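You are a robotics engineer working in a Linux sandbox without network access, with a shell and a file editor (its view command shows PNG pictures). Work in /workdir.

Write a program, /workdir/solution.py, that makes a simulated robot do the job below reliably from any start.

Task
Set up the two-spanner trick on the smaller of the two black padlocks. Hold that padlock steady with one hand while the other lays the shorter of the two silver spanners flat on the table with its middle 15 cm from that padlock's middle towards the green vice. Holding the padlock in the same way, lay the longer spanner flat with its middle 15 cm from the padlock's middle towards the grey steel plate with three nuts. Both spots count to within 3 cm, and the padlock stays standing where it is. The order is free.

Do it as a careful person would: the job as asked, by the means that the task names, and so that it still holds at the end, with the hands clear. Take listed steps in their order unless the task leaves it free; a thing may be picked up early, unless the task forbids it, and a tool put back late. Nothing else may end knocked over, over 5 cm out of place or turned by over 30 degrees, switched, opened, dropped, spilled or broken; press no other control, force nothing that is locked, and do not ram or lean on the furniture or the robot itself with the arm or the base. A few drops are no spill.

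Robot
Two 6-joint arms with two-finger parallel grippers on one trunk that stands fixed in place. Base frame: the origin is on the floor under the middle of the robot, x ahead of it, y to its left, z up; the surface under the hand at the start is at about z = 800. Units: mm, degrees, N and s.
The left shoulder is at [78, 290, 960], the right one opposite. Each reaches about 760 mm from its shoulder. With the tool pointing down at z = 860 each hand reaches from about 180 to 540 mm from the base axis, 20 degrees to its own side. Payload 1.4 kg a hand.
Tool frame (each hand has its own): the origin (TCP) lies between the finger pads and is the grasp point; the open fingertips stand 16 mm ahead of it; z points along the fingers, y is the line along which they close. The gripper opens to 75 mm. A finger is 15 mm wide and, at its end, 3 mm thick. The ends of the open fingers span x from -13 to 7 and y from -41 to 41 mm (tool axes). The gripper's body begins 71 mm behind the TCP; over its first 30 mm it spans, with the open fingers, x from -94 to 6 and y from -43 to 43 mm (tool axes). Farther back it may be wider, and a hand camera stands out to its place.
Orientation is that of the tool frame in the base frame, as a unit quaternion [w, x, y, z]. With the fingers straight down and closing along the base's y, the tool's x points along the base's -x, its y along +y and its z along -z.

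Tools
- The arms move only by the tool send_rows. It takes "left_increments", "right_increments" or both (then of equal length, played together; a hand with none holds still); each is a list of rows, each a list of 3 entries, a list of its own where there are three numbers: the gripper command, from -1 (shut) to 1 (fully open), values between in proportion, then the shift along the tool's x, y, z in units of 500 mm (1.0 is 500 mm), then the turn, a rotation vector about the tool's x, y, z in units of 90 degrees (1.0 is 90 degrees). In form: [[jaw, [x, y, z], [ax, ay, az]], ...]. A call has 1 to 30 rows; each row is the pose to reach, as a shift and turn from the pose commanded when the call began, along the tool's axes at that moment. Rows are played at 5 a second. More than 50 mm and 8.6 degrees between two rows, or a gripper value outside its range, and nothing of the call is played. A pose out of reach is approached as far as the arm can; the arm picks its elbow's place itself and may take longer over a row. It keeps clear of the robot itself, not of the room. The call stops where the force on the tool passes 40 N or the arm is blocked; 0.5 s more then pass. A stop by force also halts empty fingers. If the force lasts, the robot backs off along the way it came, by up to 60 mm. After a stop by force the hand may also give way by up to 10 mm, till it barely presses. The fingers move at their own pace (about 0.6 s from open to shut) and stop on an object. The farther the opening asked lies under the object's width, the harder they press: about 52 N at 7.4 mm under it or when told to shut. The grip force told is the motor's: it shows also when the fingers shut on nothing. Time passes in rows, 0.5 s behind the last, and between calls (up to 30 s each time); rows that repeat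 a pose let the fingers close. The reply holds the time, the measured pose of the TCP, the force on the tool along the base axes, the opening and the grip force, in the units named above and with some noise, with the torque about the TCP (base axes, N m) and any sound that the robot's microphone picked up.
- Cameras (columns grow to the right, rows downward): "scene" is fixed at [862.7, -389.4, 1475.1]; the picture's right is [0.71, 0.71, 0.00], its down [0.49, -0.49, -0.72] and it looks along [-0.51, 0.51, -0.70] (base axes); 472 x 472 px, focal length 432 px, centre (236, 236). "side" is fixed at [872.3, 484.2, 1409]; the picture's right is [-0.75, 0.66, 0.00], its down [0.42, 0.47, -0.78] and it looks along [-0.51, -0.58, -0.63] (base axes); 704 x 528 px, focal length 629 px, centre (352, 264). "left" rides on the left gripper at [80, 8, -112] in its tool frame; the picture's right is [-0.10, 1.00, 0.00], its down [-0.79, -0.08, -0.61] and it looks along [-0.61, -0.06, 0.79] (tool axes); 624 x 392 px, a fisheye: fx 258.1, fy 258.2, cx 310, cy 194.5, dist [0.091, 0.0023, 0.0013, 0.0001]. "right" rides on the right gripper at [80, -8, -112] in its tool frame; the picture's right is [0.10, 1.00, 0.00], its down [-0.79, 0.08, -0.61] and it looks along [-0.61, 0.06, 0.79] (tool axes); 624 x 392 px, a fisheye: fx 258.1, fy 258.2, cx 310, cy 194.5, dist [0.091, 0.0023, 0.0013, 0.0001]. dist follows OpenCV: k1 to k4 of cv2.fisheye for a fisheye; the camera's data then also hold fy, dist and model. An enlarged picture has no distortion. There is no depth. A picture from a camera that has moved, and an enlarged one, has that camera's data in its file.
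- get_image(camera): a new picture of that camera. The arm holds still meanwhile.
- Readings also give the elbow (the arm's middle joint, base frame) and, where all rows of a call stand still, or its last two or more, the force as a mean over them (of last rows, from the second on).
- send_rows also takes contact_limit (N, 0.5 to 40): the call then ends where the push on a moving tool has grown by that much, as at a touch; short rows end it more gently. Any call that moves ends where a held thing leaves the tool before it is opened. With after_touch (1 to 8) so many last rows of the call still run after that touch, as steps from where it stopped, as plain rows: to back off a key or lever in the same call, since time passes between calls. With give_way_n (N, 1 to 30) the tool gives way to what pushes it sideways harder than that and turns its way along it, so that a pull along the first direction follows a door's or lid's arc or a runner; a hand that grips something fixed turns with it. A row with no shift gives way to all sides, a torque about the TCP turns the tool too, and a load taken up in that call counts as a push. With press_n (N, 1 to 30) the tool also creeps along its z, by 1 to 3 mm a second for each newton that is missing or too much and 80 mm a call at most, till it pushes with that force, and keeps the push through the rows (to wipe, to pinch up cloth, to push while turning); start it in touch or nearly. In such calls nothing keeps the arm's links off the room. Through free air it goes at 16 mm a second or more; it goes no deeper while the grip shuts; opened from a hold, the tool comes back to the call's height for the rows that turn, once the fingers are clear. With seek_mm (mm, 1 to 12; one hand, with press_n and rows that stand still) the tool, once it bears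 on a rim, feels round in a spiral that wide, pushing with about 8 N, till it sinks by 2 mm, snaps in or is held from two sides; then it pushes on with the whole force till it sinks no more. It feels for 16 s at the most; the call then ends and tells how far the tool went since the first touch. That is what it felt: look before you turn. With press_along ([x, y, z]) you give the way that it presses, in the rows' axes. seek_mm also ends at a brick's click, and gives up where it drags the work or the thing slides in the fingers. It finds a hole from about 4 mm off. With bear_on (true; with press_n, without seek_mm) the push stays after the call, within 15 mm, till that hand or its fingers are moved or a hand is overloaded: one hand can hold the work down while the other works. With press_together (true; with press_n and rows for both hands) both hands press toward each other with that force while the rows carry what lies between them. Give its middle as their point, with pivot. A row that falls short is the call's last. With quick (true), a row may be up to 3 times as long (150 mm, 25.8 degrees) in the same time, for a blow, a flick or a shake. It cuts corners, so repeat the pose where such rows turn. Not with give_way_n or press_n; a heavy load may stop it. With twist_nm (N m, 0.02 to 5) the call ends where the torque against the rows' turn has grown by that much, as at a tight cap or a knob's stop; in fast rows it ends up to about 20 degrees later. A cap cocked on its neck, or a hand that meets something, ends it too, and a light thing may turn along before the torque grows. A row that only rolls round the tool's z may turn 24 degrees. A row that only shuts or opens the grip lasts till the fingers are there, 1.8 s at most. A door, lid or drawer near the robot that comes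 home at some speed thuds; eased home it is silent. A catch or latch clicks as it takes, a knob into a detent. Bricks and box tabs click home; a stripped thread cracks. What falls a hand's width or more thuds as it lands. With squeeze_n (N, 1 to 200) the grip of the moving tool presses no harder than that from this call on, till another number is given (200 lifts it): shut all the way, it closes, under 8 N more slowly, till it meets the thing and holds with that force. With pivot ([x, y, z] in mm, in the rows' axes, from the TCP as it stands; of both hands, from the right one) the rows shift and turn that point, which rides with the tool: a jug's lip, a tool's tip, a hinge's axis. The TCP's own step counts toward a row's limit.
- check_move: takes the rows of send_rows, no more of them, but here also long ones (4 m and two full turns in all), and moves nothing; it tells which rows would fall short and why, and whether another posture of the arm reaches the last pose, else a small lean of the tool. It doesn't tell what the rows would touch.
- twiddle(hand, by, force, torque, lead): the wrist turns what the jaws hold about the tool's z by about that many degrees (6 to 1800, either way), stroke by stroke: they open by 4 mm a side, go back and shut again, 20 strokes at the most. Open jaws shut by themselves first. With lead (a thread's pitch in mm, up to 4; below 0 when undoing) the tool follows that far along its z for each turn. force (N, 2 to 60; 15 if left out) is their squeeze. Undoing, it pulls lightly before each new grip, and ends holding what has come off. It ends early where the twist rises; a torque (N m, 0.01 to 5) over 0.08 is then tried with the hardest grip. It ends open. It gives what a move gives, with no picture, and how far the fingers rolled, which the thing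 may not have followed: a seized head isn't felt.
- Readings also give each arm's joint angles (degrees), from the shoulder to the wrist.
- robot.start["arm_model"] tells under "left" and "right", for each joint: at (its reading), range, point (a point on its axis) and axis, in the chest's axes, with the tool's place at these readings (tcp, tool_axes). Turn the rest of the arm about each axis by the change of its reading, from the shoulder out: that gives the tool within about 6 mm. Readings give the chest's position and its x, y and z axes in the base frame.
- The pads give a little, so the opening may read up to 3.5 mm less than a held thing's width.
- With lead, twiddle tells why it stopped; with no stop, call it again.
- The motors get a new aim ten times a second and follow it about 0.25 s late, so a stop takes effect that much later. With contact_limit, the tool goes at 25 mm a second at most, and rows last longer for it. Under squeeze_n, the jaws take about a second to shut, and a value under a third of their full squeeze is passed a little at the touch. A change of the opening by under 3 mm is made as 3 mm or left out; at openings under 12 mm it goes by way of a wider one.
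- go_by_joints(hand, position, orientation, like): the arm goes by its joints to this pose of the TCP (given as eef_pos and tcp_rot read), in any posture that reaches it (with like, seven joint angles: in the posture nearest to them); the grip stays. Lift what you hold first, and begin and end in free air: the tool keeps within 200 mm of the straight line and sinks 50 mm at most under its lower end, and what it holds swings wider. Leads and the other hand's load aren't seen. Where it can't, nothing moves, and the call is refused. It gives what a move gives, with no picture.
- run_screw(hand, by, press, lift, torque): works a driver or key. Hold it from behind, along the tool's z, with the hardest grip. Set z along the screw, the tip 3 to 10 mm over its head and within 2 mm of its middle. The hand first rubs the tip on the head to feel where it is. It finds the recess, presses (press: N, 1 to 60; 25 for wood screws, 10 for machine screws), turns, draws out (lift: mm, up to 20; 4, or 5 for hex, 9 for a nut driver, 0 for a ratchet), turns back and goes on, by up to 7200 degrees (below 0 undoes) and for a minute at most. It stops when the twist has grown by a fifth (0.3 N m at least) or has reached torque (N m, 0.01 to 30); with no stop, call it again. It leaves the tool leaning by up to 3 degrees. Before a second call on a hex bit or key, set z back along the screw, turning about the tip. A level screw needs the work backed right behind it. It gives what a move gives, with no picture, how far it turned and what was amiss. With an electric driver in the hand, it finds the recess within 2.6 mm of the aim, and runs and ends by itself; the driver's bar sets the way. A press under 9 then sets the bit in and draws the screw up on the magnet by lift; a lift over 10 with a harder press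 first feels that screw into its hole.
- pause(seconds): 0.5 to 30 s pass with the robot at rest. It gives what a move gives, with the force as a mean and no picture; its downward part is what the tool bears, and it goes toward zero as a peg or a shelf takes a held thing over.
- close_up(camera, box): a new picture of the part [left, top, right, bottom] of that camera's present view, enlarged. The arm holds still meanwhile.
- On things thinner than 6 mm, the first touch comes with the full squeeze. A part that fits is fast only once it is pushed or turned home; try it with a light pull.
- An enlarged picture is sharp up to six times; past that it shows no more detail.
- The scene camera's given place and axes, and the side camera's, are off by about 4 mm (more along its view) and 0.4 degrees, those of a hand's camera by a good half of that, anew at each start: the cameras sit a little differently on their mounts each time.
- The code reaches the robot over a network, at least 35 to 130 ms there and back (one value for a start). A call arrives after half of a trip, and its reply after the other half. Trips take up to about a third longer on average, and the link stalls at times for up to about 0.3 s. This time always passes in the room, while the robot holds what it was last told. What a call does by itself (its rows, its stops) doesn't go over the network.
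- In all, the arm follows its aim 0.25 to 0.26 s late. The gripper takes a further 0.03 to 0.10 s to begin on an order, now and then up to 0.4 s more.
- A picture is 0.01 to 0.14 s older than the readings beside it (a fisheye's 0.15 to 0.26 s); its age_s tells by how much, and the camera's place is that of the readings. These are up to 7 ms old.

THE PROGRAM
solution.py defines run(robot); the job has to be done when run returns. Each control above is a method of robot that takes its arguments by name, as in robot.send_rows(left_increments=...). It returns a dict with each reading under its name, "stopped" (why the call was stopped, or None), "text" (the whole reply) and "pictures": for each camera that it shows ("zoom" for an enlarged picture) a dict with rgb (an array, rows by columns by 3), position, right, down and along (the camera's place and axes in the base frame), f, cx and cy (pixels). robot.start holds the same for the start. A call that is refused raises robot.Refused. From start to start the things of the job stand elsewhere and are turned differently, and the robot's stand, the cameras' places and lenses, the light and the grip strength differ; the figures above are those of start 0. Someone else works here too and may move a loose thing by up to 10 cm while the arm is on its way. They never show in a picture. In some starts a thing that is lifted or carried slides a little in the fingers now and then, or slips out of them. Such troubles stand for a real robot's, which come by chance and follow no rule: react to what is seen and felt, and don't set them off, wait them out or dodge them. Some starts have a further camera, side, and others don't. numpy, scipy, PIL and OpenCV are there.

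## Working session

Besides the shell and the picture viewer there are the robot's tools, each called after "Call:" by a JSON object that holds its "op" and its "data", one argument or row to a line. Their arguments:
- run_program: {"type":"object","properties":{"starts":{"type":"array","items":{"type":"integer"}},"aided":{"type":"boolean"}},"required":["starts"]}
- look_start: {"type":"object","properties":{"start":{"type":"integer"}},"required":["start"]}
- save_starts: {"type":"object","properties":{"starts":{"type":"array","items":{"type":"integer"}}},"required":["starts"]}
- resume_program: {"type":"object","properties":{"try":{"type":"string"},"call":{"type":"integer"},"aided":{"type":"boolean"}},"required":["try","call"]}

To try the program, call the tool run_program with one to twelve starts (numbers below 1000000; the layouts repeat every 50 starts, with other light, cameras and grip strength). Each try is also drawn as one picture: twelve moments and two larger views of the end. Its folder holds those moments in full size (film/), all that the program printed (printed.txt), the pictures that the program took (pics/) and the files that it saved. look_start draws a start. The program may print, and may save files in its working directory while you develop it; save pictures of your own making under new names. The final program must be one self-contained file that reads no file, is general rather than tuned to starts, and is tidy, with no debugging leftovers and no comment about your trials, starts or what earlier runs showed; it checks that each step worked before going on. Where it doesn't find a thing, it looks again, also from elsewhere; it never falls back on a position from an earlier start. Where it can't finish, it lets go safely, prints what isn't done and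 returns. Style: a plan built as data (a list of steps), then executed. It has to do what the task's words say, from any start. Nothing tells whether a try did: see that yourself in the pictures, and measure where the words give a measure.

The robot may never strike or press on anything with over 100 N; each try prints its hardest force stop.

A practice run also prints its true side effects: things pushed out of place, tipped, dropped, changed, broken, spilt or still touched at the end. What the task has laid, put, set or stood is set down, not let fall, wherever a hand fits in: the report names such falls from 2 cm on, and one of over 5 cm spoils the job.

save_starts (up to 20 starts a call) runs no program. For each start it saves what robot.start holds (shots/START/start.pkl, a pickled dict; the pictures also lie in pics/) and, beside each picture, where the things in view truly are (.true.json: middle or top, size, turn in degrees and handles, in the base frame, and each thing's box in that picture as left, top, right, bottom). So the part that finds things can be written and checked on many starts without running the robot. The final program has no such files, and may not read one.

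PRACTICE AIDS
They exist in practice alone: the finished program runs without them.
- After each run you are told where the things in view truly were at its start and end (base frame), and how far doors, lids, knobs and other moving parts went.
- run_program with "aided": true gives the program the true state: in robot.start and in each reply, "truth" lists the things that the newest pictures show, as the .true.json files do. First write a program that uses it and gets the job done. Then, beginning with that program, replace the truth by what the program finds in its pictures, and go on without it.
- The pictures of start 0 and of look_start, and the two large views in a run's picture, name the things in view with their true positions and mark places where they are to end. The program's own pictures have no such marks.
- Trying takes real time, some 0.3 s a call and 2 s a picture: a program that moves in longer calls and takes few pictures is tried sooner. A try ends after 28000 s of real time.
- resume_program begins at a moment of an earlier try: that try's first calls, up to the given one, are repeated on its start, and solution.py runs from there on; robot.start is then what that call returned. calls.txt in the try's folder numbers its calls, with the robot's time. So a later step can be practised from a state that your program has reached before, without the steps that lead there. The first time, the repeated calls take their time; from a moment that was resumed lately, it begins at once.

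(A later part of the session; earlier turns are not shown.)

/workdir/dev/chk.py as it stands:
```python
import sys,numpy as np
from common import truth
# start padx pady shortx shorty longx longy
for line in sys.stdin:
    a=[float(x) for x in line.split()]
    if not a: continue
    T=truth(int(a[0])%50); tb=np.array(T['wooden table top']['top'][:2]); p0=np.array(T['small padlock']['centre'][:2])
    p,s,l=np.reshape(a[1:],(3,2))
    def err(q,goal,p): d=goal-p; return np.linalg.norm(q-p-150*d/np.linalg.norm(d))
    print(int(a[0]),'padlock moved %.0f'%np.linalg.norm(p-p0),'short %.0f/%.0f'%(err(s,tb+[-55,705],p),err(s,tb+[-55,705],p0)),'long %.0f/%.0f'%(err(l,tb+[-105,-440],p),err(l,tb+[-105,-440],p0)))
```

View /workdir/dev/o.jpg

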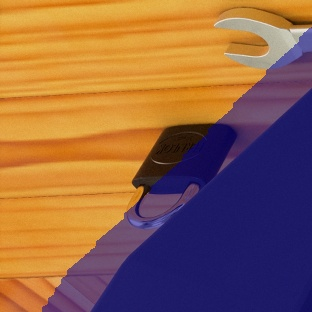

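Call:
{"op": "run_program", "data": {
  "starts": [322,336,337,338,339,341,342,344,345,347,348,349]
}}

```text
start 322: the program ran to its end; ended at 268 s after 138 calls; force stops 0; side effects: none; picture: runs/017_start322/film.png
truly, at the start (base frame, mm): small padlock middle [444.0, -96.0, 816.0], turned -90.0 degrees; seventeen millimetre spanner middle [401.0, 116.0, 803.0], turned -90.0 degrees; wooden table top top [675.0, -100.0, 800.0], turned -90.0 degrees; nineteen millimetre spanner middle [263.0, -358.0, 804.0], turned -90.0 degrees; small padlock shackle middle [444.0, -95.0, 844.0], slid to 0.1 (shut 0.0, open 8.0); large lock nut middle [570.0, -455.0, 813.0], turned -90.0 degrees; big padlock shackle middle [713.0, -334.0, 852.0], slid to 0.1 (shut 0.0, open 11.0); small lock nut middle [570.0, -540.0, 812.0], turned -90.0 degrees; big padlock middle [713.0, -335.0, 819.0], turned -82.0 degrees
truly, at the end (base frame, mm): small padlock middle [443.0, -95.0, 816.0], turned -90.0 degrees; seventeen millimetre spanner middle [477.0, 45.0, 803.0], turned -91.0 degrees; wooden table top top [675.0, -100.0, 800.0], turned -90.0 degrees; nineteen millimetre spanner middle [487.0, -237.0, 804.0], turned -19.0 degrees; small padlock shackle middle [443.0, -94.0, 844.0], slid to 0.1 (shut 0.0, open 8.0); large lock nut middle [570.0, -455.0, 813.0], turned -90.0 degrees; blue padlock shackle middle [632.0, 279.0, 809.0], slid to 0.1 (shut 0.0, open 9.0); blue padlock middle [662.0, 292.0, 809.0], turned -65.0 degrees; small lock nut middle [570.0, -540.0, 812.0], turned -90.0 degrees; blue padlock key middle [681.0, 300.0, 809.0], turned -65.0 degrees; big padlock shackle middle [713.0, -334.0, 852.0], slid to 0.1 (shut 0.0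, open 11.0)
truly, parts that move: small padlock shackle slides from 0 (shut) to 8 (open) mm: 0.1 at the start, 0.1 to 0.1 on the way, 0.1 at the end; big padlock shackle slides from 0 (shut) to 11 (open) mm: 0.1 at the start, 0.1 to 0.1 on the way, 0.1 at the end; blue padlock shackle slides from 0 (shut) to 9 (open) mm: 0.1 at the start, 0.1 to 0.1 on the way, 0.1 at the end
Both spanners lie on their spots.

start 336: the program ran to its end; ended at 252 s after 126 calls; force stops 0; side effects: none; picture: runs/017_start336/film.png
truly, at the start (base frame, mm): small padlock middle [603.0, -31.0, 816.0], turned -90.0 degrees; seventeen millimetre spanner middle [411.0, 159.0, 803.0], turned -90.0 degrees; wooden table top top [675.0, -100.0, 800.0], turned -90.0 degrees; nineteen millimetre spanner middle [495.0, -426.0, 804.0], turned -90.0 degrees; small padlock shackle middle [603.0, -30.0, 844.0], slid to 0.1 (shut 0.0, open 8.0)
truly, at the end (base frame, mm): small padlock middle [602.0, -33.0, 816.0], turned -90.0 degrees; seventeen millimetre spanner middle [608.0, 116.0, 803.0], turned -54.0 degrees; wooden table top top [675.0, -100.0, 800.0], turned -90.0 degrees; nineteen millimetre spanner middle [594.0, -181.0, 804.0], turned -11.0 degrees; large lock nut middle [570.0, -455.0, 813.0], turned -90.0 degrees; blue padlock shackle middle [632.0, 279.0, 809.0], slid to 0.1 (shut 0.0, open 9.0); small lock nut middle [570.0, -540.0, 812.0], turned -90.0 degrees; blue padlock middle [662.0, 292.0, 809.0], turned -65.0 degrees; small padlock shackle middle [602.0, -32.0, 844.0], slid to 0.1 (shut 0.0, open 8.0)
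truly, parts that move: small padlock shackle slides from 0 (shut) to 8 (open) mm: 0.1 at the start, 0.1 to 0.1 on the way, 0.1 at the end; blue padlock shackle slides from 0 (shut) to 9 (open) mm: 0.1 at the start, 0.1 to 0.1 on the way, 0.1 at the end; big padlock shackle slides from 0 (shut) to 11 (open) mm: 0.1 at the start, 0.1 to 0.1 on the way, 0.1 at the end; green padlock shackle slides from 0 (shut) to 8 (open) mm: 0.1 at the start, 0.1 to 0.1 on the way, 0.1 at the end
Both spanners lie on their spots.

start 337: the program ran to its end; ended at 256 s after 134 calls; force stops 0; side effects: none; picture: runs/017_start337/film.png
truly, at the start (base frame, mm): small padlock middle [486.0, -15.0, 816.0], turned -90.0 degrees; seventeen millimetre spanner middle [386.0, 232.0, 803.0], turned -90.0 degrees; wooden table top top [725.0, -150.0, 800.0], turned -90.0 degrees; nineteen millimetre spanner middle [394.0, -261.0, 804.0], turned -90.0 degrees; small padlock shackle middle [486.0, -14.0, 844.0], slid to 0.1 (shut 0.0, open 8.0)
truly, at the end (base frame, mm): small padlock middle [486.0, -16.0, 816.0], turned -90.0 degrees; seventeen millimetre spanner middle [538.0, 120.0, 803.0], turned -94.0 degrees; wooden table top top [725.0, -150.0, 800.0], turned -90.0 degrees; nineteen millimetre spanner middle [520.0, -159.0, 804.0], turned -31.0 degrees; small padlock shackle middle [486.0, -15.0, 844.0], slid to 0.1 (shut 0.0, open 8.0); large lock nut middle [620.0, -505.0, 813.0], turned -90.0 degrees; blue padlock shackle middle [682.0, 229.0, 809.0], slid to 0.1 (shut 0.0, open 9.0)
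truly, parts that move: small padlock shackle slides from 0 (shut) to 8 (open) mm: 0.1 at the start, 0.1 to 0.1 on the way, 0.1 at the end; blue padlock shackle slides from 0 (shut) to 9 (open) mm: 0.1 at the start, 0.1 to 0.1 on the way, 0.1 at the end; big padlock shackle slides from 0 (shut) to 11 (open) mm: 0.1 at the start, 0.1 to 0.1 on the way, 0.1 at the end
Both spanners lie on their spots.

start 338: the program ran to its end; ended at 274 s after 145 calls; force stops 0; side effects: none; picture: runs/017_start338/film.png
truly, at the start (base frame, mm): small padlock middle [602.0, -98.0, 816.0], turned -90.0 degrees; seventeen millimetre spanner middle [375.0, 215.0, 803.0], turned -90.0 degrees; wooden table top top [725.0, -50.0, 800.0], turned -90.0 degrees; nineteen millimetre spanner middle [536.0, -262.0, 804.0], turned -90.0 degrees; small padlock shackle middle [602.0, -97.0, 844.0], slid to 0.1 (shut 0.0, open 8.0); large lock nut middle [620.0, -405.0, 813.0], turned -90.0 degrees
truly, at the end (base frame, mm): small padlock middle [602.0, -95.0, 816.0], turned -89.0 degrees; seventeen millimetre spanner middle [625.0, 43.0, 803.0], turned -42.0 degrees; wooden table top top [725.0, -50.0, 800.0], turned -90.0 degrees; nineteen millimetre spanner middle [607.0, -248.0, 804.0], turned -125.0 degrees; large lock nut middle [620.0, -405.0, 813.0], turned -90.0 degrees; small padlock shackle middle [602.0, -94.0, 844.0], slid to 0.1 (shut 0.0, open 8.0); small lock nut middle [620.0, -490.0, 812.0], turned -90.0 degrees; blue padlock shackle middle [682.0, 329.0, 809.0], slid to 0.1 (shut 0.0, open 9.0)
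truly, parts that move: small padlock shackle slides from 0 (shut) to 8 (open) mm: 0.1 at the start, 0.1 to 0.1 on the way, 0.1 at the end; blue padlock shackle slides from 0 (shut) to 9 (open) mm: 0.1 at the start, 0.1 to 0.1 on the way, 0.1 at the end; big padlock shackle slides from 0 (shut) to 11 (open) mm: 0.1 at the start, 0.1 to 0.1 on the way, 0.1 at the end
Both spanners lie on their spots.

start 339: the program ran to its end; ended at 371 s after 180 calls; force stops 0; side effects: none; picture: runs/017_start339/film.png
truly, at the start (base frame, mm): small padlock middle [617.0, -22.0, 816.0], turned -90.0 degrees; seventeen millimetre spanner middle [496.0, 104.0, 803.0], turned -90.0 degrees; wooden table top top [675.0, -100.0, 800.0], turned -90.0 degrees; nineteen millimetre spanner middle [349.0, -187.0, 804.0], turned -90.0 degrees; small padlock shackle middle [617.0, -21.0, 844.0], slid to 0.1 (shut 0.0, open 8.0); blue padlock shackle middle [632.0, 279.0, 809.0], slid to 0.1 (shut 0.0, open 9.0); blue padlock middle [662.0, 292.0, 809.0], turned -65.0 degrees; large lock nut middle [570.0, -455.0, 813.0], turned -90.0 degrees
truly, at the end (base frame, mm): small padlock middle [618.0, -22.0, 816.0], turned -90.0 degrees; seventeen millimetre spanner middle [617.0, 123.0, 803.0], turned -48.0 degrees; wooden table top top [675.0, -100.0, 800.0], turned -90.0 degrees; nineteen millimetre spanner middle [598.0, -173.0, 804.0], turned -152.0 degrees; large lock nut middle [570.0, -455.0, 813.0], turned -90.0 degrees; blue padlock shackle middle [632.0, 279.0, 809.0], slid to 0.1 (shut 0.0, open 9.0); small lock nut middle [570.0, -540.0, 812.0], turned -90.0 degrees; blue padlock middle [662.0, 292.0, 809.0], turned -65.0 degrees; blue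 padlock key middle [681.0, 300.0, 809.0], turned -65.0 degrees
truly, parts that move: small padlock shackle slides from 0 (shut) to 8 (open) mm: 0.1 at the start, 0.1 to 0.1 on the way, 0.1 at the end; blue padlock shackle slides from 0 (shut) to 9 (open) mm: 0.1 at the start, 0.1 to 0.1 on the way, 0.1 at the end; big padlock shackle slides from 0 (shut) to 11 (open) mm: 0.1 at the start, 0.1 to 0.1 on the way, 0.1 at the end; green padlock shackle slides from 0 (shut) to 8 (open) mm: 0.1 at the start, 0.1 to 0.1 on the way, 0.1 at the end
Setback: the spanner slipped out of the right hand
Setback: the spanner slipped out of the right hand
Both spanners lie on their spots.

start 341: the program ran to its end; ended at 360 s after 192 calls; force stops 0; side effects: none; picture: runs/017_start341/film.png
truly, at the start (base frame, mm): small padlock middle [620.0, -13.0, 816.0], turned -90.0 degrees; seventeen millimetre spanner middle [312.0, 90.0, 803.0], turned -90.0 degrees; wooden table top top [625.0, -100.0, 800.0], turned -90.0 degrees; nineteen millimetre spanner middle [501.0, -114.0, 804.0], turned -90.0 degrees; blue padlock shackle middle [582.0, 279.0, 809.0], slid to 0.1 (shut 0.0, open 9.0); small padlock shackle middle [620.0, -12.0, 844.0], slid to 0.1 (shut 0.0, open 8.0); blue padlock middle [612.0, 292.0, 809.0], turned -65.0 degrees; blue padlock key middle [631.0, 300.0, 809.0], turned -65.0 degrees; large lock nut middle [520.0, -455.0, 813.0], turned -90.0 degrees; big padlock shackle middle [663.0, -334.0, 852.0], slid to 0.1 (shut 0.0, open 11.0); big padlock middle [663.0, -335.0, 819.0], turned -82.0 degrees
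truly, at the end (base frame, mm): small padlock middle [620.0, -15.0, 816.0], turned -90.0 degrees; seventeen millimetre spanner middle [608.0, 134.0, 803.0], turned -55.0 degrees; wooden table top top [625.0, -100.0, 800.0], turned -90.0 degrees; nineteen millimetre spanner middle [593.0, -163.0, 804.0], turned -123.0 degrees; large lock nut middle [520.0, -455.0, 813.0], turned -90.0 degrees; blue padlock shackle middle [582.0, 279.0, 809.0], slid to 0.1 (shut 0.0, open 9.0); blue padlock middle [612.0, 292.0, 809.0], turned -65.0 degrees; small lock nut middle [520.0, -540.0, 812.0], turned -90.0 degrees; blue padlock key middle [631.0, 300.0, 809.0], turned -65.0 degrees; big padlock shackle middle [663.0, -334.0, 852.0], slid to 0.1 (shut 0.0, open 11.0); big padlock middle [663.0, -335.0, 819.0], turned -82.0 degrees; wing nut middle [520.0, -625.0, 818.0], turned -90.0 degrees
truly, parts that move: blue padlock shackle slides from 0 (shut) to 9 (open) mm: 0.1 at the start, 0.1 to 0.1 on the way, 0.1 at the end; small padlock shackle slides from 0 (shut) to 8 (open) mm: 0.1 at the start, 0.1 to 0.1 on the way, 0.1 at the end; big padlock shackle slides from 0 (shut) to 11 (open) mm: 0.1 at the start, 0.1 to 0.1 on the way, 0.1 at the end; green padlock shackle slides from 0 (shut) to 8 (open) mm: 0.1 at the start, 0.1 to 0.1 on the way, 0.1 at the end
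Setback: the spanner slipped out of the left hand
Both spanners lie on their spots.

start 342: the program ran to its end; ended at 279 s after 144 calls; force stops 0; side effects: none; picture: runs/017_start342/film.png
truly, at the start (base frame, mm): small padlock middle [543.0, -52.0, 816.0], turned -90.0 degrees; seventeen millimetre spanner middle [437.0, 191.0, 803.0], turned -90.0 degrees; wooden table top top [625.0, -150.0, 800.0], turned -90.0 degrees; nineteen millimetre spanner middle [407.0, -197.0, 804.0], turned -90.0 degrees; small padlock shackle middle [543.0, -51.0, 844.0], slid to 0.1 (shut 0.0, open 8.0); blue padlock shackle middle [582.0, 229.0, 809.0], slid to 0.1 (shut 0.0, open 9.0); blue padlock middle [612.0, 242.0, 809.0], turned -65.0 degrees; blue padlock key middle [631.0, 250.0, 809.0], turned -65.0 degrees
truly, at the end (base frame, mm): small padlock middle [543.0, -58.0, 816.0], turned -90.0 degrees; seventeen millimetre spanner middle [545.0, 96.0, 803.0], turned -83.0 degrees; wooden table top top [625.0, -150.0, 800.0], turned -90.0 degrees; nineteen millimetre spanner middle [533.0, -209.0, 804.0], turned -109.0 degrees; large lock nut middle [520.0, -505.0, 813.0], turned -90.0 degrees; blue padlock shackle middle [582.0, 229.0, 809.0], slid to 0.1 (shut 0.0, open 9.0); blue padlock middle [612.0, 242.0, 809.0], turned -65.0 degrees; small padlock shackle middle [543.0, -57.0, 844.0], slid to 0.1 (shut 0.0, open 8.0); blue padlock key middle [631.0, 250.0, 809.0], turned -65.0 degrees; small lock nut middle [520.0, -590.0, 812.0], turned -90.0 degrees; big padlock shackle middle [662.0, -384.0, 852.0], slid to 0.1 (shut 0.0, open 11.0); big padlock middle [663.0, -385.0, 819.0], turned -82.0 degrees
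truly, parts that move: small padlock shackle slides from 0 (shut) to 8 (open) mm: 0.1 at the start, 0.1 to 0.1 on the way, 0.1 at the end; blue padlock shackle slides from 0 (shut) to 9 (open) mm: 0.1 at the start, 0.1 to 0.1 on the way, 0.1 at the end; big padlock shackle slides from 0 (shut) to 11 (open) mm: 0.1 at the start, 0.1 to 0.1 on the way, 0.1 at the end; vice jaw slides from 0 (shut) to 80 (open) mm: -0 at the start, -0 to -0 on the way, -0 at the end; green padlock shackle slides from 0 (shut) to 8 (open) mm: 0.1 at the start, 0.1 to 0.1 on the way, 0.1 at the end; hasp turns from 0 (shut) to 175 (open) degrees: 0 at the start, 0 to 0 on the way, 0 at the end
Both spanners lie on their spots.

start 344: the program ran to its end; ended at 381 s after 194 calls; force stops 0; side effects: none; picture: runs/017_start344/film.png
truly, at the start (base frame, mm): small padlock middle [613.0, -79.0, 816.0], turned -90.0 degrees; seventeen millimetre spanner middle [378.0, 87.0, 803.0], turned -90.0 degrees; wooden table top top [675.0, -150.0, 800.0], turned -90.0 degrees; nineteen millimetre spanner middle [418.0, -524.0, 804.0], turned -90.0 degrees; small padlock shackle middle [613.0, -78.0, 844.0], slid to 0.1 (shut 0.0, open 8.0); large lock nut middle [570.0, -505.0, 813.0], turned -90.0 degrees; blue padlock shackle middle [632.0, 229.0, 809.0], slid to 0.1 (shut 0.0, open 9.0); big padlock shackle middle [712.0, -384.0, 852.0], slid to 0.1 (shut 0.0, open 11.0)
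truly, at the end (base frame, mm): small padlock middle [612.0, -80.0, 816.0], turned -90.0 degrees; seventeen millimetre spanner middle [618.0, 68.0, 803.0], turned -45.0 degrees; wooden table top top [675.0, -150.0, 800.0], turned -90.0 degrees; nineteen millimetre spanner middle [601.0, -225.0, 804.0], turned -27.0 degrees; large lock nut middle [570.0, -505.0, 813.0], turned -90.0 degrees; blue padlock shackle middle [632.0, 229.0, 809.0], slid to 0.1 (shut 0.0, open 9.0); small padlock shackle middle [612.0, -79.0, 844.0], slid to 0.1 (shut 0.0, open 8.0); blue padlock middle [662.0, 242.0, 809.0], turned -65.0 degrees; small lock nut middle [570.0, -590.0, 812.0], turned -90.0 degrees
truly, parts that move: small padlock shackle slides from 0 (shut) to 8 (open) mm: 0.1 at the start, 0.1 to 0.1 on the way, 0.1 at the end; blue padlock shackle slides from 0 (shut) to 9 (open) mm: 0.1 at the start, 0.1 to 0.1 on the way, 0.1 at the end; big padlock shackle slides from 0 (shut) to 11 (open) mm: 0.1 at the start, 0.1 to 0.1 on the way, 0.1 at the end; vice jaw slides from 0 (shut) to 80 (open) mm: -0 at the start, -0 to -0 on the way, -0 at the end; green padlock shackle slides from 0 (shut) to 8 (open) mm: 0.1 at the start, 0.1 to 0.1 on the way, 0.1 at the end
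Setback: there is no clear way to lay the short spanner
Both spanners lie on their spots.

start 345: the program ran to its end; ended at 290 s after 149 calls; force stops 0; side effects: none; picture: runs/017_start345/film.png
truly, at the start (base frame, mm): small padlock middle [609.0, -14.0, 816.0], turned -90.0 degrees; seventeen millimetre spanner middle [392.0, 55.0, 803.0], turned -90.0 degrees; wooden table top top [675.0, -100.0, 800.0], turned -90.0 degrees; nineteen millimetre spanner middle [492.0, -141.0, 804.0], turned -90.0 degrees; small padlock shackle middle [609.0, -13.0, 844.0], slid to 0.1 (shut 0.0, open 8.0)
truly, at the end (base frame, mm): small padlock middle [610.0, -14.0, 816.0], turned -90.0 degrees; seventeen millimetre spanner middle [615.0, 134.0, 803.0], turned -56.0 degrees; wooden table top top [675.0, -100.0, 800.0], turned -90.0 degrees; nineteen millimetre spanner middle [596.0, -164.0, 804.0], turned -147.0 degrees; large lock nut middle [570.0, -455.0, 813.0], turned -90.0 degrees; blue padlock shackle middle [632.0, 279.0, 809.0], slid to 0.1 (shut 0.0, open 9.0); small lock nut middle [570.0, -540.0, 812.0], turned -90.0 degrees; blue padlock middle [662.0, 292.0, 809.0], turned -65.0 degrees
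truly, parts that move: small padlock shackle slides from 0 (shut) to 8 (open) mm: 0.1 at the start, 0.1 to 0.1 on the way, 0.1 at the end; blue padlock shackle slides from 0 (shut) to 9 (open) mm: 0.1 at the start, 0.1 to 0.1 on the way, 0.1 at the end; big padlock shackle slides from 0 (shut) to 11 (open) mm: 0.1 at the start, 0.1 to 0.1 on the way, 0.1 at the end; green padlock shackle slides from 0 (shut) to 8 (open) mm: 0.1 at the start, 0.1 to 0.1 on the way, 0.1 at the end; hasp turns from 0 (shut) to 175 (open) degrees: 0 at the start, 0 to 0 on the way, 0 at the end
Both spanners lie on their spots.

start 347: the program ran to its end; ended at 283 s after 136 calls; force stops 0; side effects: none; picture: runs/017_start347/film.png
truly, at the start (base frame, mm): small padlock middle [593.0, -87.0, 816.0], turned -90.0 degrees; seventeen millimetre spanner middle [507.0, 143.0, 803.0], turned -90.0 degrees; wooden table top top [725.0, -100.0, 800.0], turned -90.0 degrees; nineteen millimetre spanner middle [439.0, -272.0, 804.0], turned -90.0 degrees; small padlock shackle middle [593.0, -86.0, 844.0], slid to 0.1 (shut 0.0, open 8.0)
truly, at the end (base frame, mm): small padlock middle [592.0, -88.0, 816.0], turned -90.0 degrees; seventeen millimetre spanner middle [611.0, 54.0, 803.0], turned -41.0 degrees; wooden table top top [725.0, -100.0, 800.0], turned -90.0 degrees; nineteen millimetre spanner middle [598.0, -236.0, 804.0], turned -134.0 degrees; small padlock shackle middle [592.0, -87.0, 844.0], slid to 0.1 (shut 0.0, open 8.0); large lock nut middle [620.0, -455.0, 813.0], turned -90.0 degrees; blue padlock shackle middle [682.0, 279.0, 809.0], slid to 0.1 (shut 0.0, open 9.0)
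truly, parts that move: small padlock shackle slides from 0 (shut) to 8 (open) mm: 0.1 at the start, 0.1 to 0.1 on the way, 0.1 at the end; blue padlock shackle slides from 0 (shut) to 9 (open) mm: 0.1 at the start, 0.1 to 0.1 on the way, 0.1 at the end; big padlock shackle slides from 0 (shut) to 11 (open) mm: 0.1 at the start, 0.1 to 0.1 on the way, 0.1 at the end
Both spanners lie on their spots.

start 348: the program ran to its end; ended at 275 s after 141 calls; force stops 0; side effects: none; picture: runs/017_start348/film.png
truly, at the start (base frame, mm): small padlock middle [495.0, -130.0, 816.0], turned -90.0 degrees; seventeen millimetre spanner middle [273.0, 104.0, 803.0], turned -90.0 degrees; wooden table top top [675.0, -100.0, 800.0], turned -90.0 degrees; nineteen millimetre spanner middle [396.0, -535.0, 804.0], turned -90.0 degrees; small padlock shackle middle [495.0, -129.0, 844.0], slid to 0.1 (shut 0.0, open 8.0); large lock nut middle [570.0, -455.0, 813.0], turned -90.0 degrees; small lock nut middle [570.0, -540.0, 812.0], turned -90.0 degrees; big padlock shackle middle [713.0, -334.0, 852.0], slid to 0.1 (shut 0.0, open 11.0); big padlock middle [713.0, -335.0, 819.0], turned -82.0 degrees
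truly, at the end (base frame, mm): small padlock middle [495.0, -127.0, 816.0], turned -89.0 degrees; seventeen millimetre spanner middle [518.0, 11.0, 803.0], turned -80.0 degrees; wooden table top top [675.0, -100.0, 800.0], turned -90.0 degrees; nineteen millimetre spanner middle [524.0, -274.0, 804.0], turned -20.0 degrees; small padlock shackle middle [495.0, -126.0, 844.0], slid to 0.1 (shut 0.0, open 8.0); large lock nut middle [570.0, -455.0, 813.0], turned -90.0 degrees; blue padlock shackle middle [632.0, 279.0, 809.0], slid to 0.1 (shut 0.0, open 9.0); small lock nut middle [570.0, -540.0, 812.0], turned -90.0 degrees; blue padlock middle [662.0, 292.0, 809.0], turned -65.0 degrees
truly, parts that move: small padlock shackle slides from 0 (shut) to 8 (open) mm: 0.1 at the start, 0.1 to 0.1 on the way, 0.1 at the end; big padlock shackle slides from 0 (shut) to 11 (open) mm: 0.1 at the start, 0.1 to 0.1 on the way, 0.1 at the end; blue padlock shackle slides from 0 (shut) to 9 (open) mm: 0.1 at the start, 0.1 to 0.1 on the way, 0.1 at the end; parts scale tare button slides from 0 (shut) to 2 (open) mm: -0 at the start, -0 to -0 on the way, -0 at the end
Setback: the short spanner isn't where it was
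Both spanners lie on their spots.

start 349: the program ran to its end; ended at 293 s after 150 calls; force stops 0; side effects: none; picture: runs/017_start349/film.png
truly, at the start (base frame, mm): small padlock middle [349.0, 3.0, 816.0], turned -90.0 degrees; seventeen millimetre spanner middle [317.0, 237.0, 803.0], turned -90.0 degrees; wooden table top top [625.0, -100.0, 800.0], turned -90.0 degrees; nineteen millimetre spanner middle [335.0, -279.0, 804.0], turned -90.0 degrees; small padlock shackle middle [349.0, 4.0, 844.0], slid to 0.1 (shut 0.0, open 8.0); blue padlock shackle middle [582.0, 279.0, 809.0], slid to 0.1 (shut 0.0, open 9.0); blue padlock middle [612.0, 292.0, 809.0], turned -65.0 degrees; large lock nut middle [520.0, -455.0, 813.0], turned -90.0 degrees; big padlock shackle middle [663.0, -334.0, 852.0], slid to 0.1 (shut 0.0, open 11.0); big padlock middle [663.0, -335.0, 819.0], turned -82.0 degrees
truly, at the end (base frame, mm): small padlock middle [349.0, 1.0, 816.0], turned -91.0 degrees; seventeen millimetre spanner middle [395.0, 146.0, 803.0], turned -151.0 degrees; wooden table top top [625.0, -100.0, 800.0], turned -90.0 degrees; nineteen millimetre spanner middle [393.0, -143.0, 804.0], turned -29.0 degrees; large lock nut middle [520.0, -455.0, 813.0], turned -90.0 degrees; small padlock shackle middle [349.0, 2.0, 844.0], slid to 0.1 (shut 0.0, open 8.0); blue padlock shackle middle [582.0, 279.0, 809.0], slid to 0.1 (shut 0.0, open 9.0); small lock nut middle [520.0, -540.0, 812.0], turned -90.0 degrees; blue padlock middle [612.0, 292.0, 809.0], turned -65.0 degrees; big padlock shackle middle [663.0, -334.0, 852.0], slid to 0.1 (shut 0.0, open 11.0); big padlock middle [663.0, -335.0, 819.0], turned -82.0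 degrees; wing nut middle [520.0, -625.0, 818.0], turned -90.0 degrees
truly, parts that move: small padlock shackle slides from 0 (shut) to 8 (open) mm: 0.1 at the start, 0.1 to 0.1 on the way, 0.1 at the end; blue padlock shackle slides from 0 (shut) to 9 (open) mm: 0.1 at the start, 0.1 to 0.1 on the way, 0.1 at the end; big padlock shackle slides from 0 (shut) to 11 (open) mm: 0.1 at the start, 0.1 to 0.1 on the way, 0.1 at the end; vice jaw slides from 0 (shut) to 80 (open) mm: -0 at the start, -0 to -0 on the way, -0 at the end
Setback: the short spanner isn't where it was
Both spanners lie on their spots.
```

```bash
cd /workdir/dev && python3 chk.py <<'E'
322 443 -95 477 45 487 -237
336 602 -33 608 116 594 -181
337 486 -16 538 120 520 -159
338 602 -95 625 43 607 -248
339 618 -22 617 123 598 -173
341 620 -15 608 134 593 -163
342 543 -58 545 96 533 -209
344 612 -80 618 68 601 -225
345 610 -14 615 134 596 -164
347 592 -88 611 54 598 -236
348 495 -127 518 11 524 -274
349 349 1 395 146 393 -143
E
cat a0.txt; grep -vE 'settle|zoom|look|NOTE' ../runs/017_start344/dbg.txt | cut -c1-520; grep -E 'padlock|hold' ../runs/017_start342/dbg.txt | cut -c1-260
```

```text
322 padlock moved 1 short 6/6 long 4/4
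336 padlock moved 2 short 2/3 long 2/1
337 padlock moved 1 short 9/10 long 3/2
338 padlock moved 3 short 15/13 long 4/2
339 padlock moved 1 short 5/5 long 6/6
341 padlock moved 2 short 1/3 long 1/3
342 padlock moved 6 short 6/5 long 4/8
344 padlock moved 1 short 5/4 long 5/4
345 padlock moved 1 short 3/4 long 3/2
347 padlock moved 1 short 7/8 long 4/4
348 padlock moved 3 short 10/7 long 2/4
349 padlock moved 2 short 7/6 long 2/3
== cur
  small 41 match [0.78, 0.92, 1.0, 1.0, 1.0] len [36.7 37.1 37.7 38.3 56. ] worst [(324, 10, 56, 0.78), (320, 13, 37, 0.99), (96, 10, 38, 0.99), (322, 15, 37, 0.98)]
  big 36 match [0.97, 0.98, 0.98, 0.99, 0.99] len [43.7 43.8 44.6 45.3 45.5] worst [(116, 14, 44, 0.98), (108, 12, 44, 0.98), (96, 11, 45, 0.97), (322, 12, 45, 0.99)]
  false 159 match [0.0, 0.0, 0.66, 0.8, 0.92] [(116, 11, 19, 0.92), (106, 11, 12, 0.86), (68, 15, 29, 0.85), (240, 22, -9, 0.85), (329, 24, 9, 0.85)]
  hover 78 match [0.99, 1.0, 1.0, 1.0, 1.0] len [35.5 36.2 37.1 37.5 37.8] worst [(330, 85, 35, 1.0), (108, 94, 36, 1.0), (326, 95, 36, 1.0), (209, 110, 36, 1.0)]
  close 159 match [0.96, 0.99, 1.0, 1.0, 1.0] err [ 3.4  5.5 10.2] rise [-6.  -2.2  0.8  3.1  5.5] [(330, 89, 10.2), (75, 37, 9.2), (107, 35, 9.2), (107, 96, 8.2)]
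[64s #30] survey {'vice': '(607,581 y0 200x200 m1.00)', 'plate': '(564,-598 y-90 249x80 m0.98)', 'short spanner': '(376,85 y89 182x36 m0.92)', 'long spanner': '(412,-530 y89 205x41 m0.94)', 'padlock': '(609,-84 y90 38x15 m1.00)'} clutter ['(527,787 y-90 82x22 m0.83)', '(528,874 y88 62x22 m0.82)', '(570,770 y-90 57x34 m0.64)', '(572,862 y0 33x28 m0.81)', '(574,888 y-90 34x33 m0.88)', '(669,242 y18 72x46 m0.74)', '(707,-391 y-88 45x18 m0.97)']
[64s #30] plan ['hold:r', 'take:l', 'carry:l', 'lay:l', 'rest:l', 'release:r', 'rest:r']
[76s #34]     sight padlock 0.7 (610,-83 y90 37x15 m1.00) [-8.2 -0.2  4.6]
[76s #34]   approach right [[605.4, -83.1, 830.9, 0.2, 37.0, 0.0]]
[82s #37]     sight padlock 1.1 (610,-83 y90 37x15 m1.00) [-7.5 -0.4  3.8]
[86s #40]     sight padlock 0.4 (610,-83 y90 37x15 m1.00) [-7.4 -0.8  3.8]
[97s #47] hold right [605.6 -82.8 832.2   0.   37.2   0.2] gap 37.7 8.3
[105s #51]     sight short spanner 1.2 (376,85 y89 182x36 m0.95) spot [609.1  67. ]
[105s #51]   approach left [[376.1, 92.0, 817.4, -90.7, 31.7, 0.4], [604.0, 71.8, 817.4, -45.2, 31.7, 0.4]]
[111s #55]     sight short spanner 2.4 (376,83 y89 182x36 m0.89) spot [609.1  67. ]
[122s #61] take left [375.9  90.6 830.3 -90.6  31.3   0.5] gap 13.0 55.7
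[127s #64] carry left [604.5  72.2 833.5 -45.3  31.5   0.1] gap 13.0 54.5
[142s #74] release left [592.3  79.9 885.8 -45.1  33.5   1. ] gap 36.0 0.1
[143s #76]     sight short spanner 5.5 (614,67 y-46 182x36 m0.95) spot [609.1  67. ]
[143s #76] lay left [593.8  81.8 885.1 -44.9  33.4   1.3] gap 36.0 0.1
[153s #80] release right [586.7 -91.1 897.5   0.1  37.1   0.1] gap 60.6 0.1
[207s #108] survey {'vice': '(607,581 y0 200x200 m1.00)', 'plate': '(562,-600 y-90 252x78 m0.99)', 'short spanner': '(613,67 y-46 181x36 m0.91)', 'long spanner': '(413,-530 y89 205x41 m0.94)', 'padlock': '(608,-83 y-90 38x15 m1.00)'} clutter ['(572,781 y-90 62x39 m0.74)', '(573,865 y0 38x34 m0.70)', '(572,891 y0 34x28 m0.90)', '(669,242 y16 73x46 m0.72)', '(707,-391 y-88 45x18 m0.98)']
[207s #108] plan ['hold:l', 'take:r', 'carry:r', 'lay:r', 'rest:r', 'release:l', 'rest:l']
[220s #112]     sight padlock 1.0 (609,-83 y-89 37x15 m1.00) [  3.    8.9 -15.8]
[220s #112]   approach left [[602.6, -81.9, 833.3, -7.0, 52.1, -0.6]]
[227s #116]     sight padlock 1.8 (609,-83 y-89 37x15 m1.00) [  3.8  10.1 -17. ]
[230s #119]     sight padlock 1.2 (609,-83 y-89 37x15 m1.00) [  4.9  10.2 -17.4]
[236s #121] hold left [601.4 -82.7 828.1  -7.   51.5  -0.9] gap 37.7 8.7
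[245s #125]     sight long spanner 3.3 (412,-533 y89 205x41 m0.94) spot [ 595.4 -232.1]
[245s #125]   approach right [[412.5, -527.0, 817.5, -90.6, 27.2, 0.3], [590.3, -229.4, 817.5, -27.7, 27.2, 0.3]]
[251s #129]     sight long spanner 0.9 (413,-533 y89 205x41 m0.78) spot [ 595.4 -232.1]
[263s #136] take right [ 413.8 -527.9  828.5  -90.7   27.2    0.7] gap 15.1 55.2
[272s #141] carry right [ 591.2 -229.5  834.6  -27.9   27.6    0.5] gap 15.1 54.4
[288s #151] release right [ 575.9 -232.9  885.8  -27.8   29.1    1.1] gap 38.0 0.1
[289s #153]     sight long spanner 3.8 (598,-229 y-28 205x41 m0.96) spot [ 595.4 -232.1]
[289s #153] lay right [ 576.1 -231.   887.   -27.6   29.2    1.3] gap 38.0 0.1
[299s #157] release left [571.1 -60.4 889.6  -7.2  51.   -0.8] gap 60.6 0.1
[327s #170] survey {'vice': '(607,581 y0 200x200 m1.00)', 'plate': '(562,-600 y-90 252x78 m0.99)', 'short spanner': '(589,-203 y-28 190x38 m0.68)', 'long spanner': '(597,-229 y-28 210x42 m0.94)', 'padlock': '(603,-68 y90 37x15 m1.00)'} clutter ['(616,63 y-45 184x49 m0.40)', '(674,249 y23 95x55 m0.66)', '(696,-357 y-88 43x17 m0.98)']
Setback: there is no clear way to lay the short spanner
[327s #170] release left [ 290.3  300.5 1009.6    0.2    4.9   -0.1] gap 74.5 0.1
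[327s #170] release left [ 290.3  300.5 1009.6    0.2    4.9   -0.1] gap 74.5 0.1
[327s #170] release right [ 289.  -301.7 1010.8   -0.8    5.8   -1.8] gap 75.1 0.0
[327s #170] release right [ 289.  -301.7 1010.8   -0.8    5.8   -1.8] gap 75.1 0.0
[381s #194] survey {'vice': '(607,581 y0 200x200 m1.00)', 'plate': '(562,-600 y-90 252x78 m0.99)', 'short spanner': '(613,67 y-46 180x36 m0.90)', 'long spanner': '(597,-229 y-28 209x42 m0.94)', 'padlock': '(608,-85 y-90 38x15 m1.00)'} clutter ['(573,768 y88 103x37 m0.58)', '(575,866 y0 34x30 m0.74)', '(668,242 y41 70x49 m0.72)', '(706,-391 y-88 45x18 m0.97)']
Both spanners lie on their spots.
[66s #29] survey {'vice': '(565,595 y0 200x200 m1.00)', 'plate': '(528,-578 y-90 246x78 m1.00)', 'short spanner': '(442,200 y89 179x36 m0.92)', 'long spanner': '(415,-188 y89 204x41 m0.96)', 'padlock': '(549,-42 y-90 38x15 m1.00)'} clutter ['(502,827 y-90 156x
[66s #29] plan ['hold:r', 'take:l', 'carry:l', 'lay:l', 'rest:l', 'release:r', 'rest:r']
[78s #33]     sight padlock 2.1 (549,-44 y90 37x15 m1.00) [ 6.5  1.7 -6.2]
[85s #37]     sight padlock 2.0 (549,-44 y90 37x15 m1.00) [ 6.5  3.5 -7.1]
[90s #41]     sight padlock 0.6 (549,-44 y90 37x15 m1.00) [ 6.5  4.1 -7. ]
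[99s #47] hold right [544.2 -45.2 835.4   0.5  24.1   0.1] gap 37.7 8.5
[158s #89] survey {'vice': '(565,595 y0 200x200 m1.00)', 'plate': '(528,-578 y-90 246x78 m1.00)', 'short spanner': '(552,107 y-84 179x36 m0.94)', 'long spanner': '(415,-187 y89 204x41 m0.94)', 'padlock': '(549,-45 y-90 38x15 m1.00)'} clutter ['(624,256 y27 76x
[158s #89] plan ['hold:l', 'take:r', 'carry:r', 'lay:r', 'rest:r', 'release:l', 'rest:l']
[189s #93]     sight padlock 1.3 (549,-47 y-90 37x15 m1.00) [ 7.  12.7 -5.3]
[195s #97]     sight padlock 1.7 (549,-47 y-90 37x15 m1.00) [ 8.4 13.3 -6.3]
[199s #100]     sight padlock 0.9 (549,-47 y-90 37x15 m1.00) [ 9.2 13.1 -6. ]
[206s #102] hold left [546.9 -49.2 830.3  -2.9  36.4  -0.5] gap 37.7 8.2
[269s #144] survey {'vice': '(565,595 y0 200x200 m1.00)', 'plate': '(528,-578 y-90 246x78 m1.00)', 'short spanner': '(552,107 y-84 179x36 m0.93)', 'long spanner': '(541,-201 y70 204x41 m0.94)', 'padlock': '(549,-48 y-89 38x15 m1.00)'} clutter ['(625,256 y27 76
```

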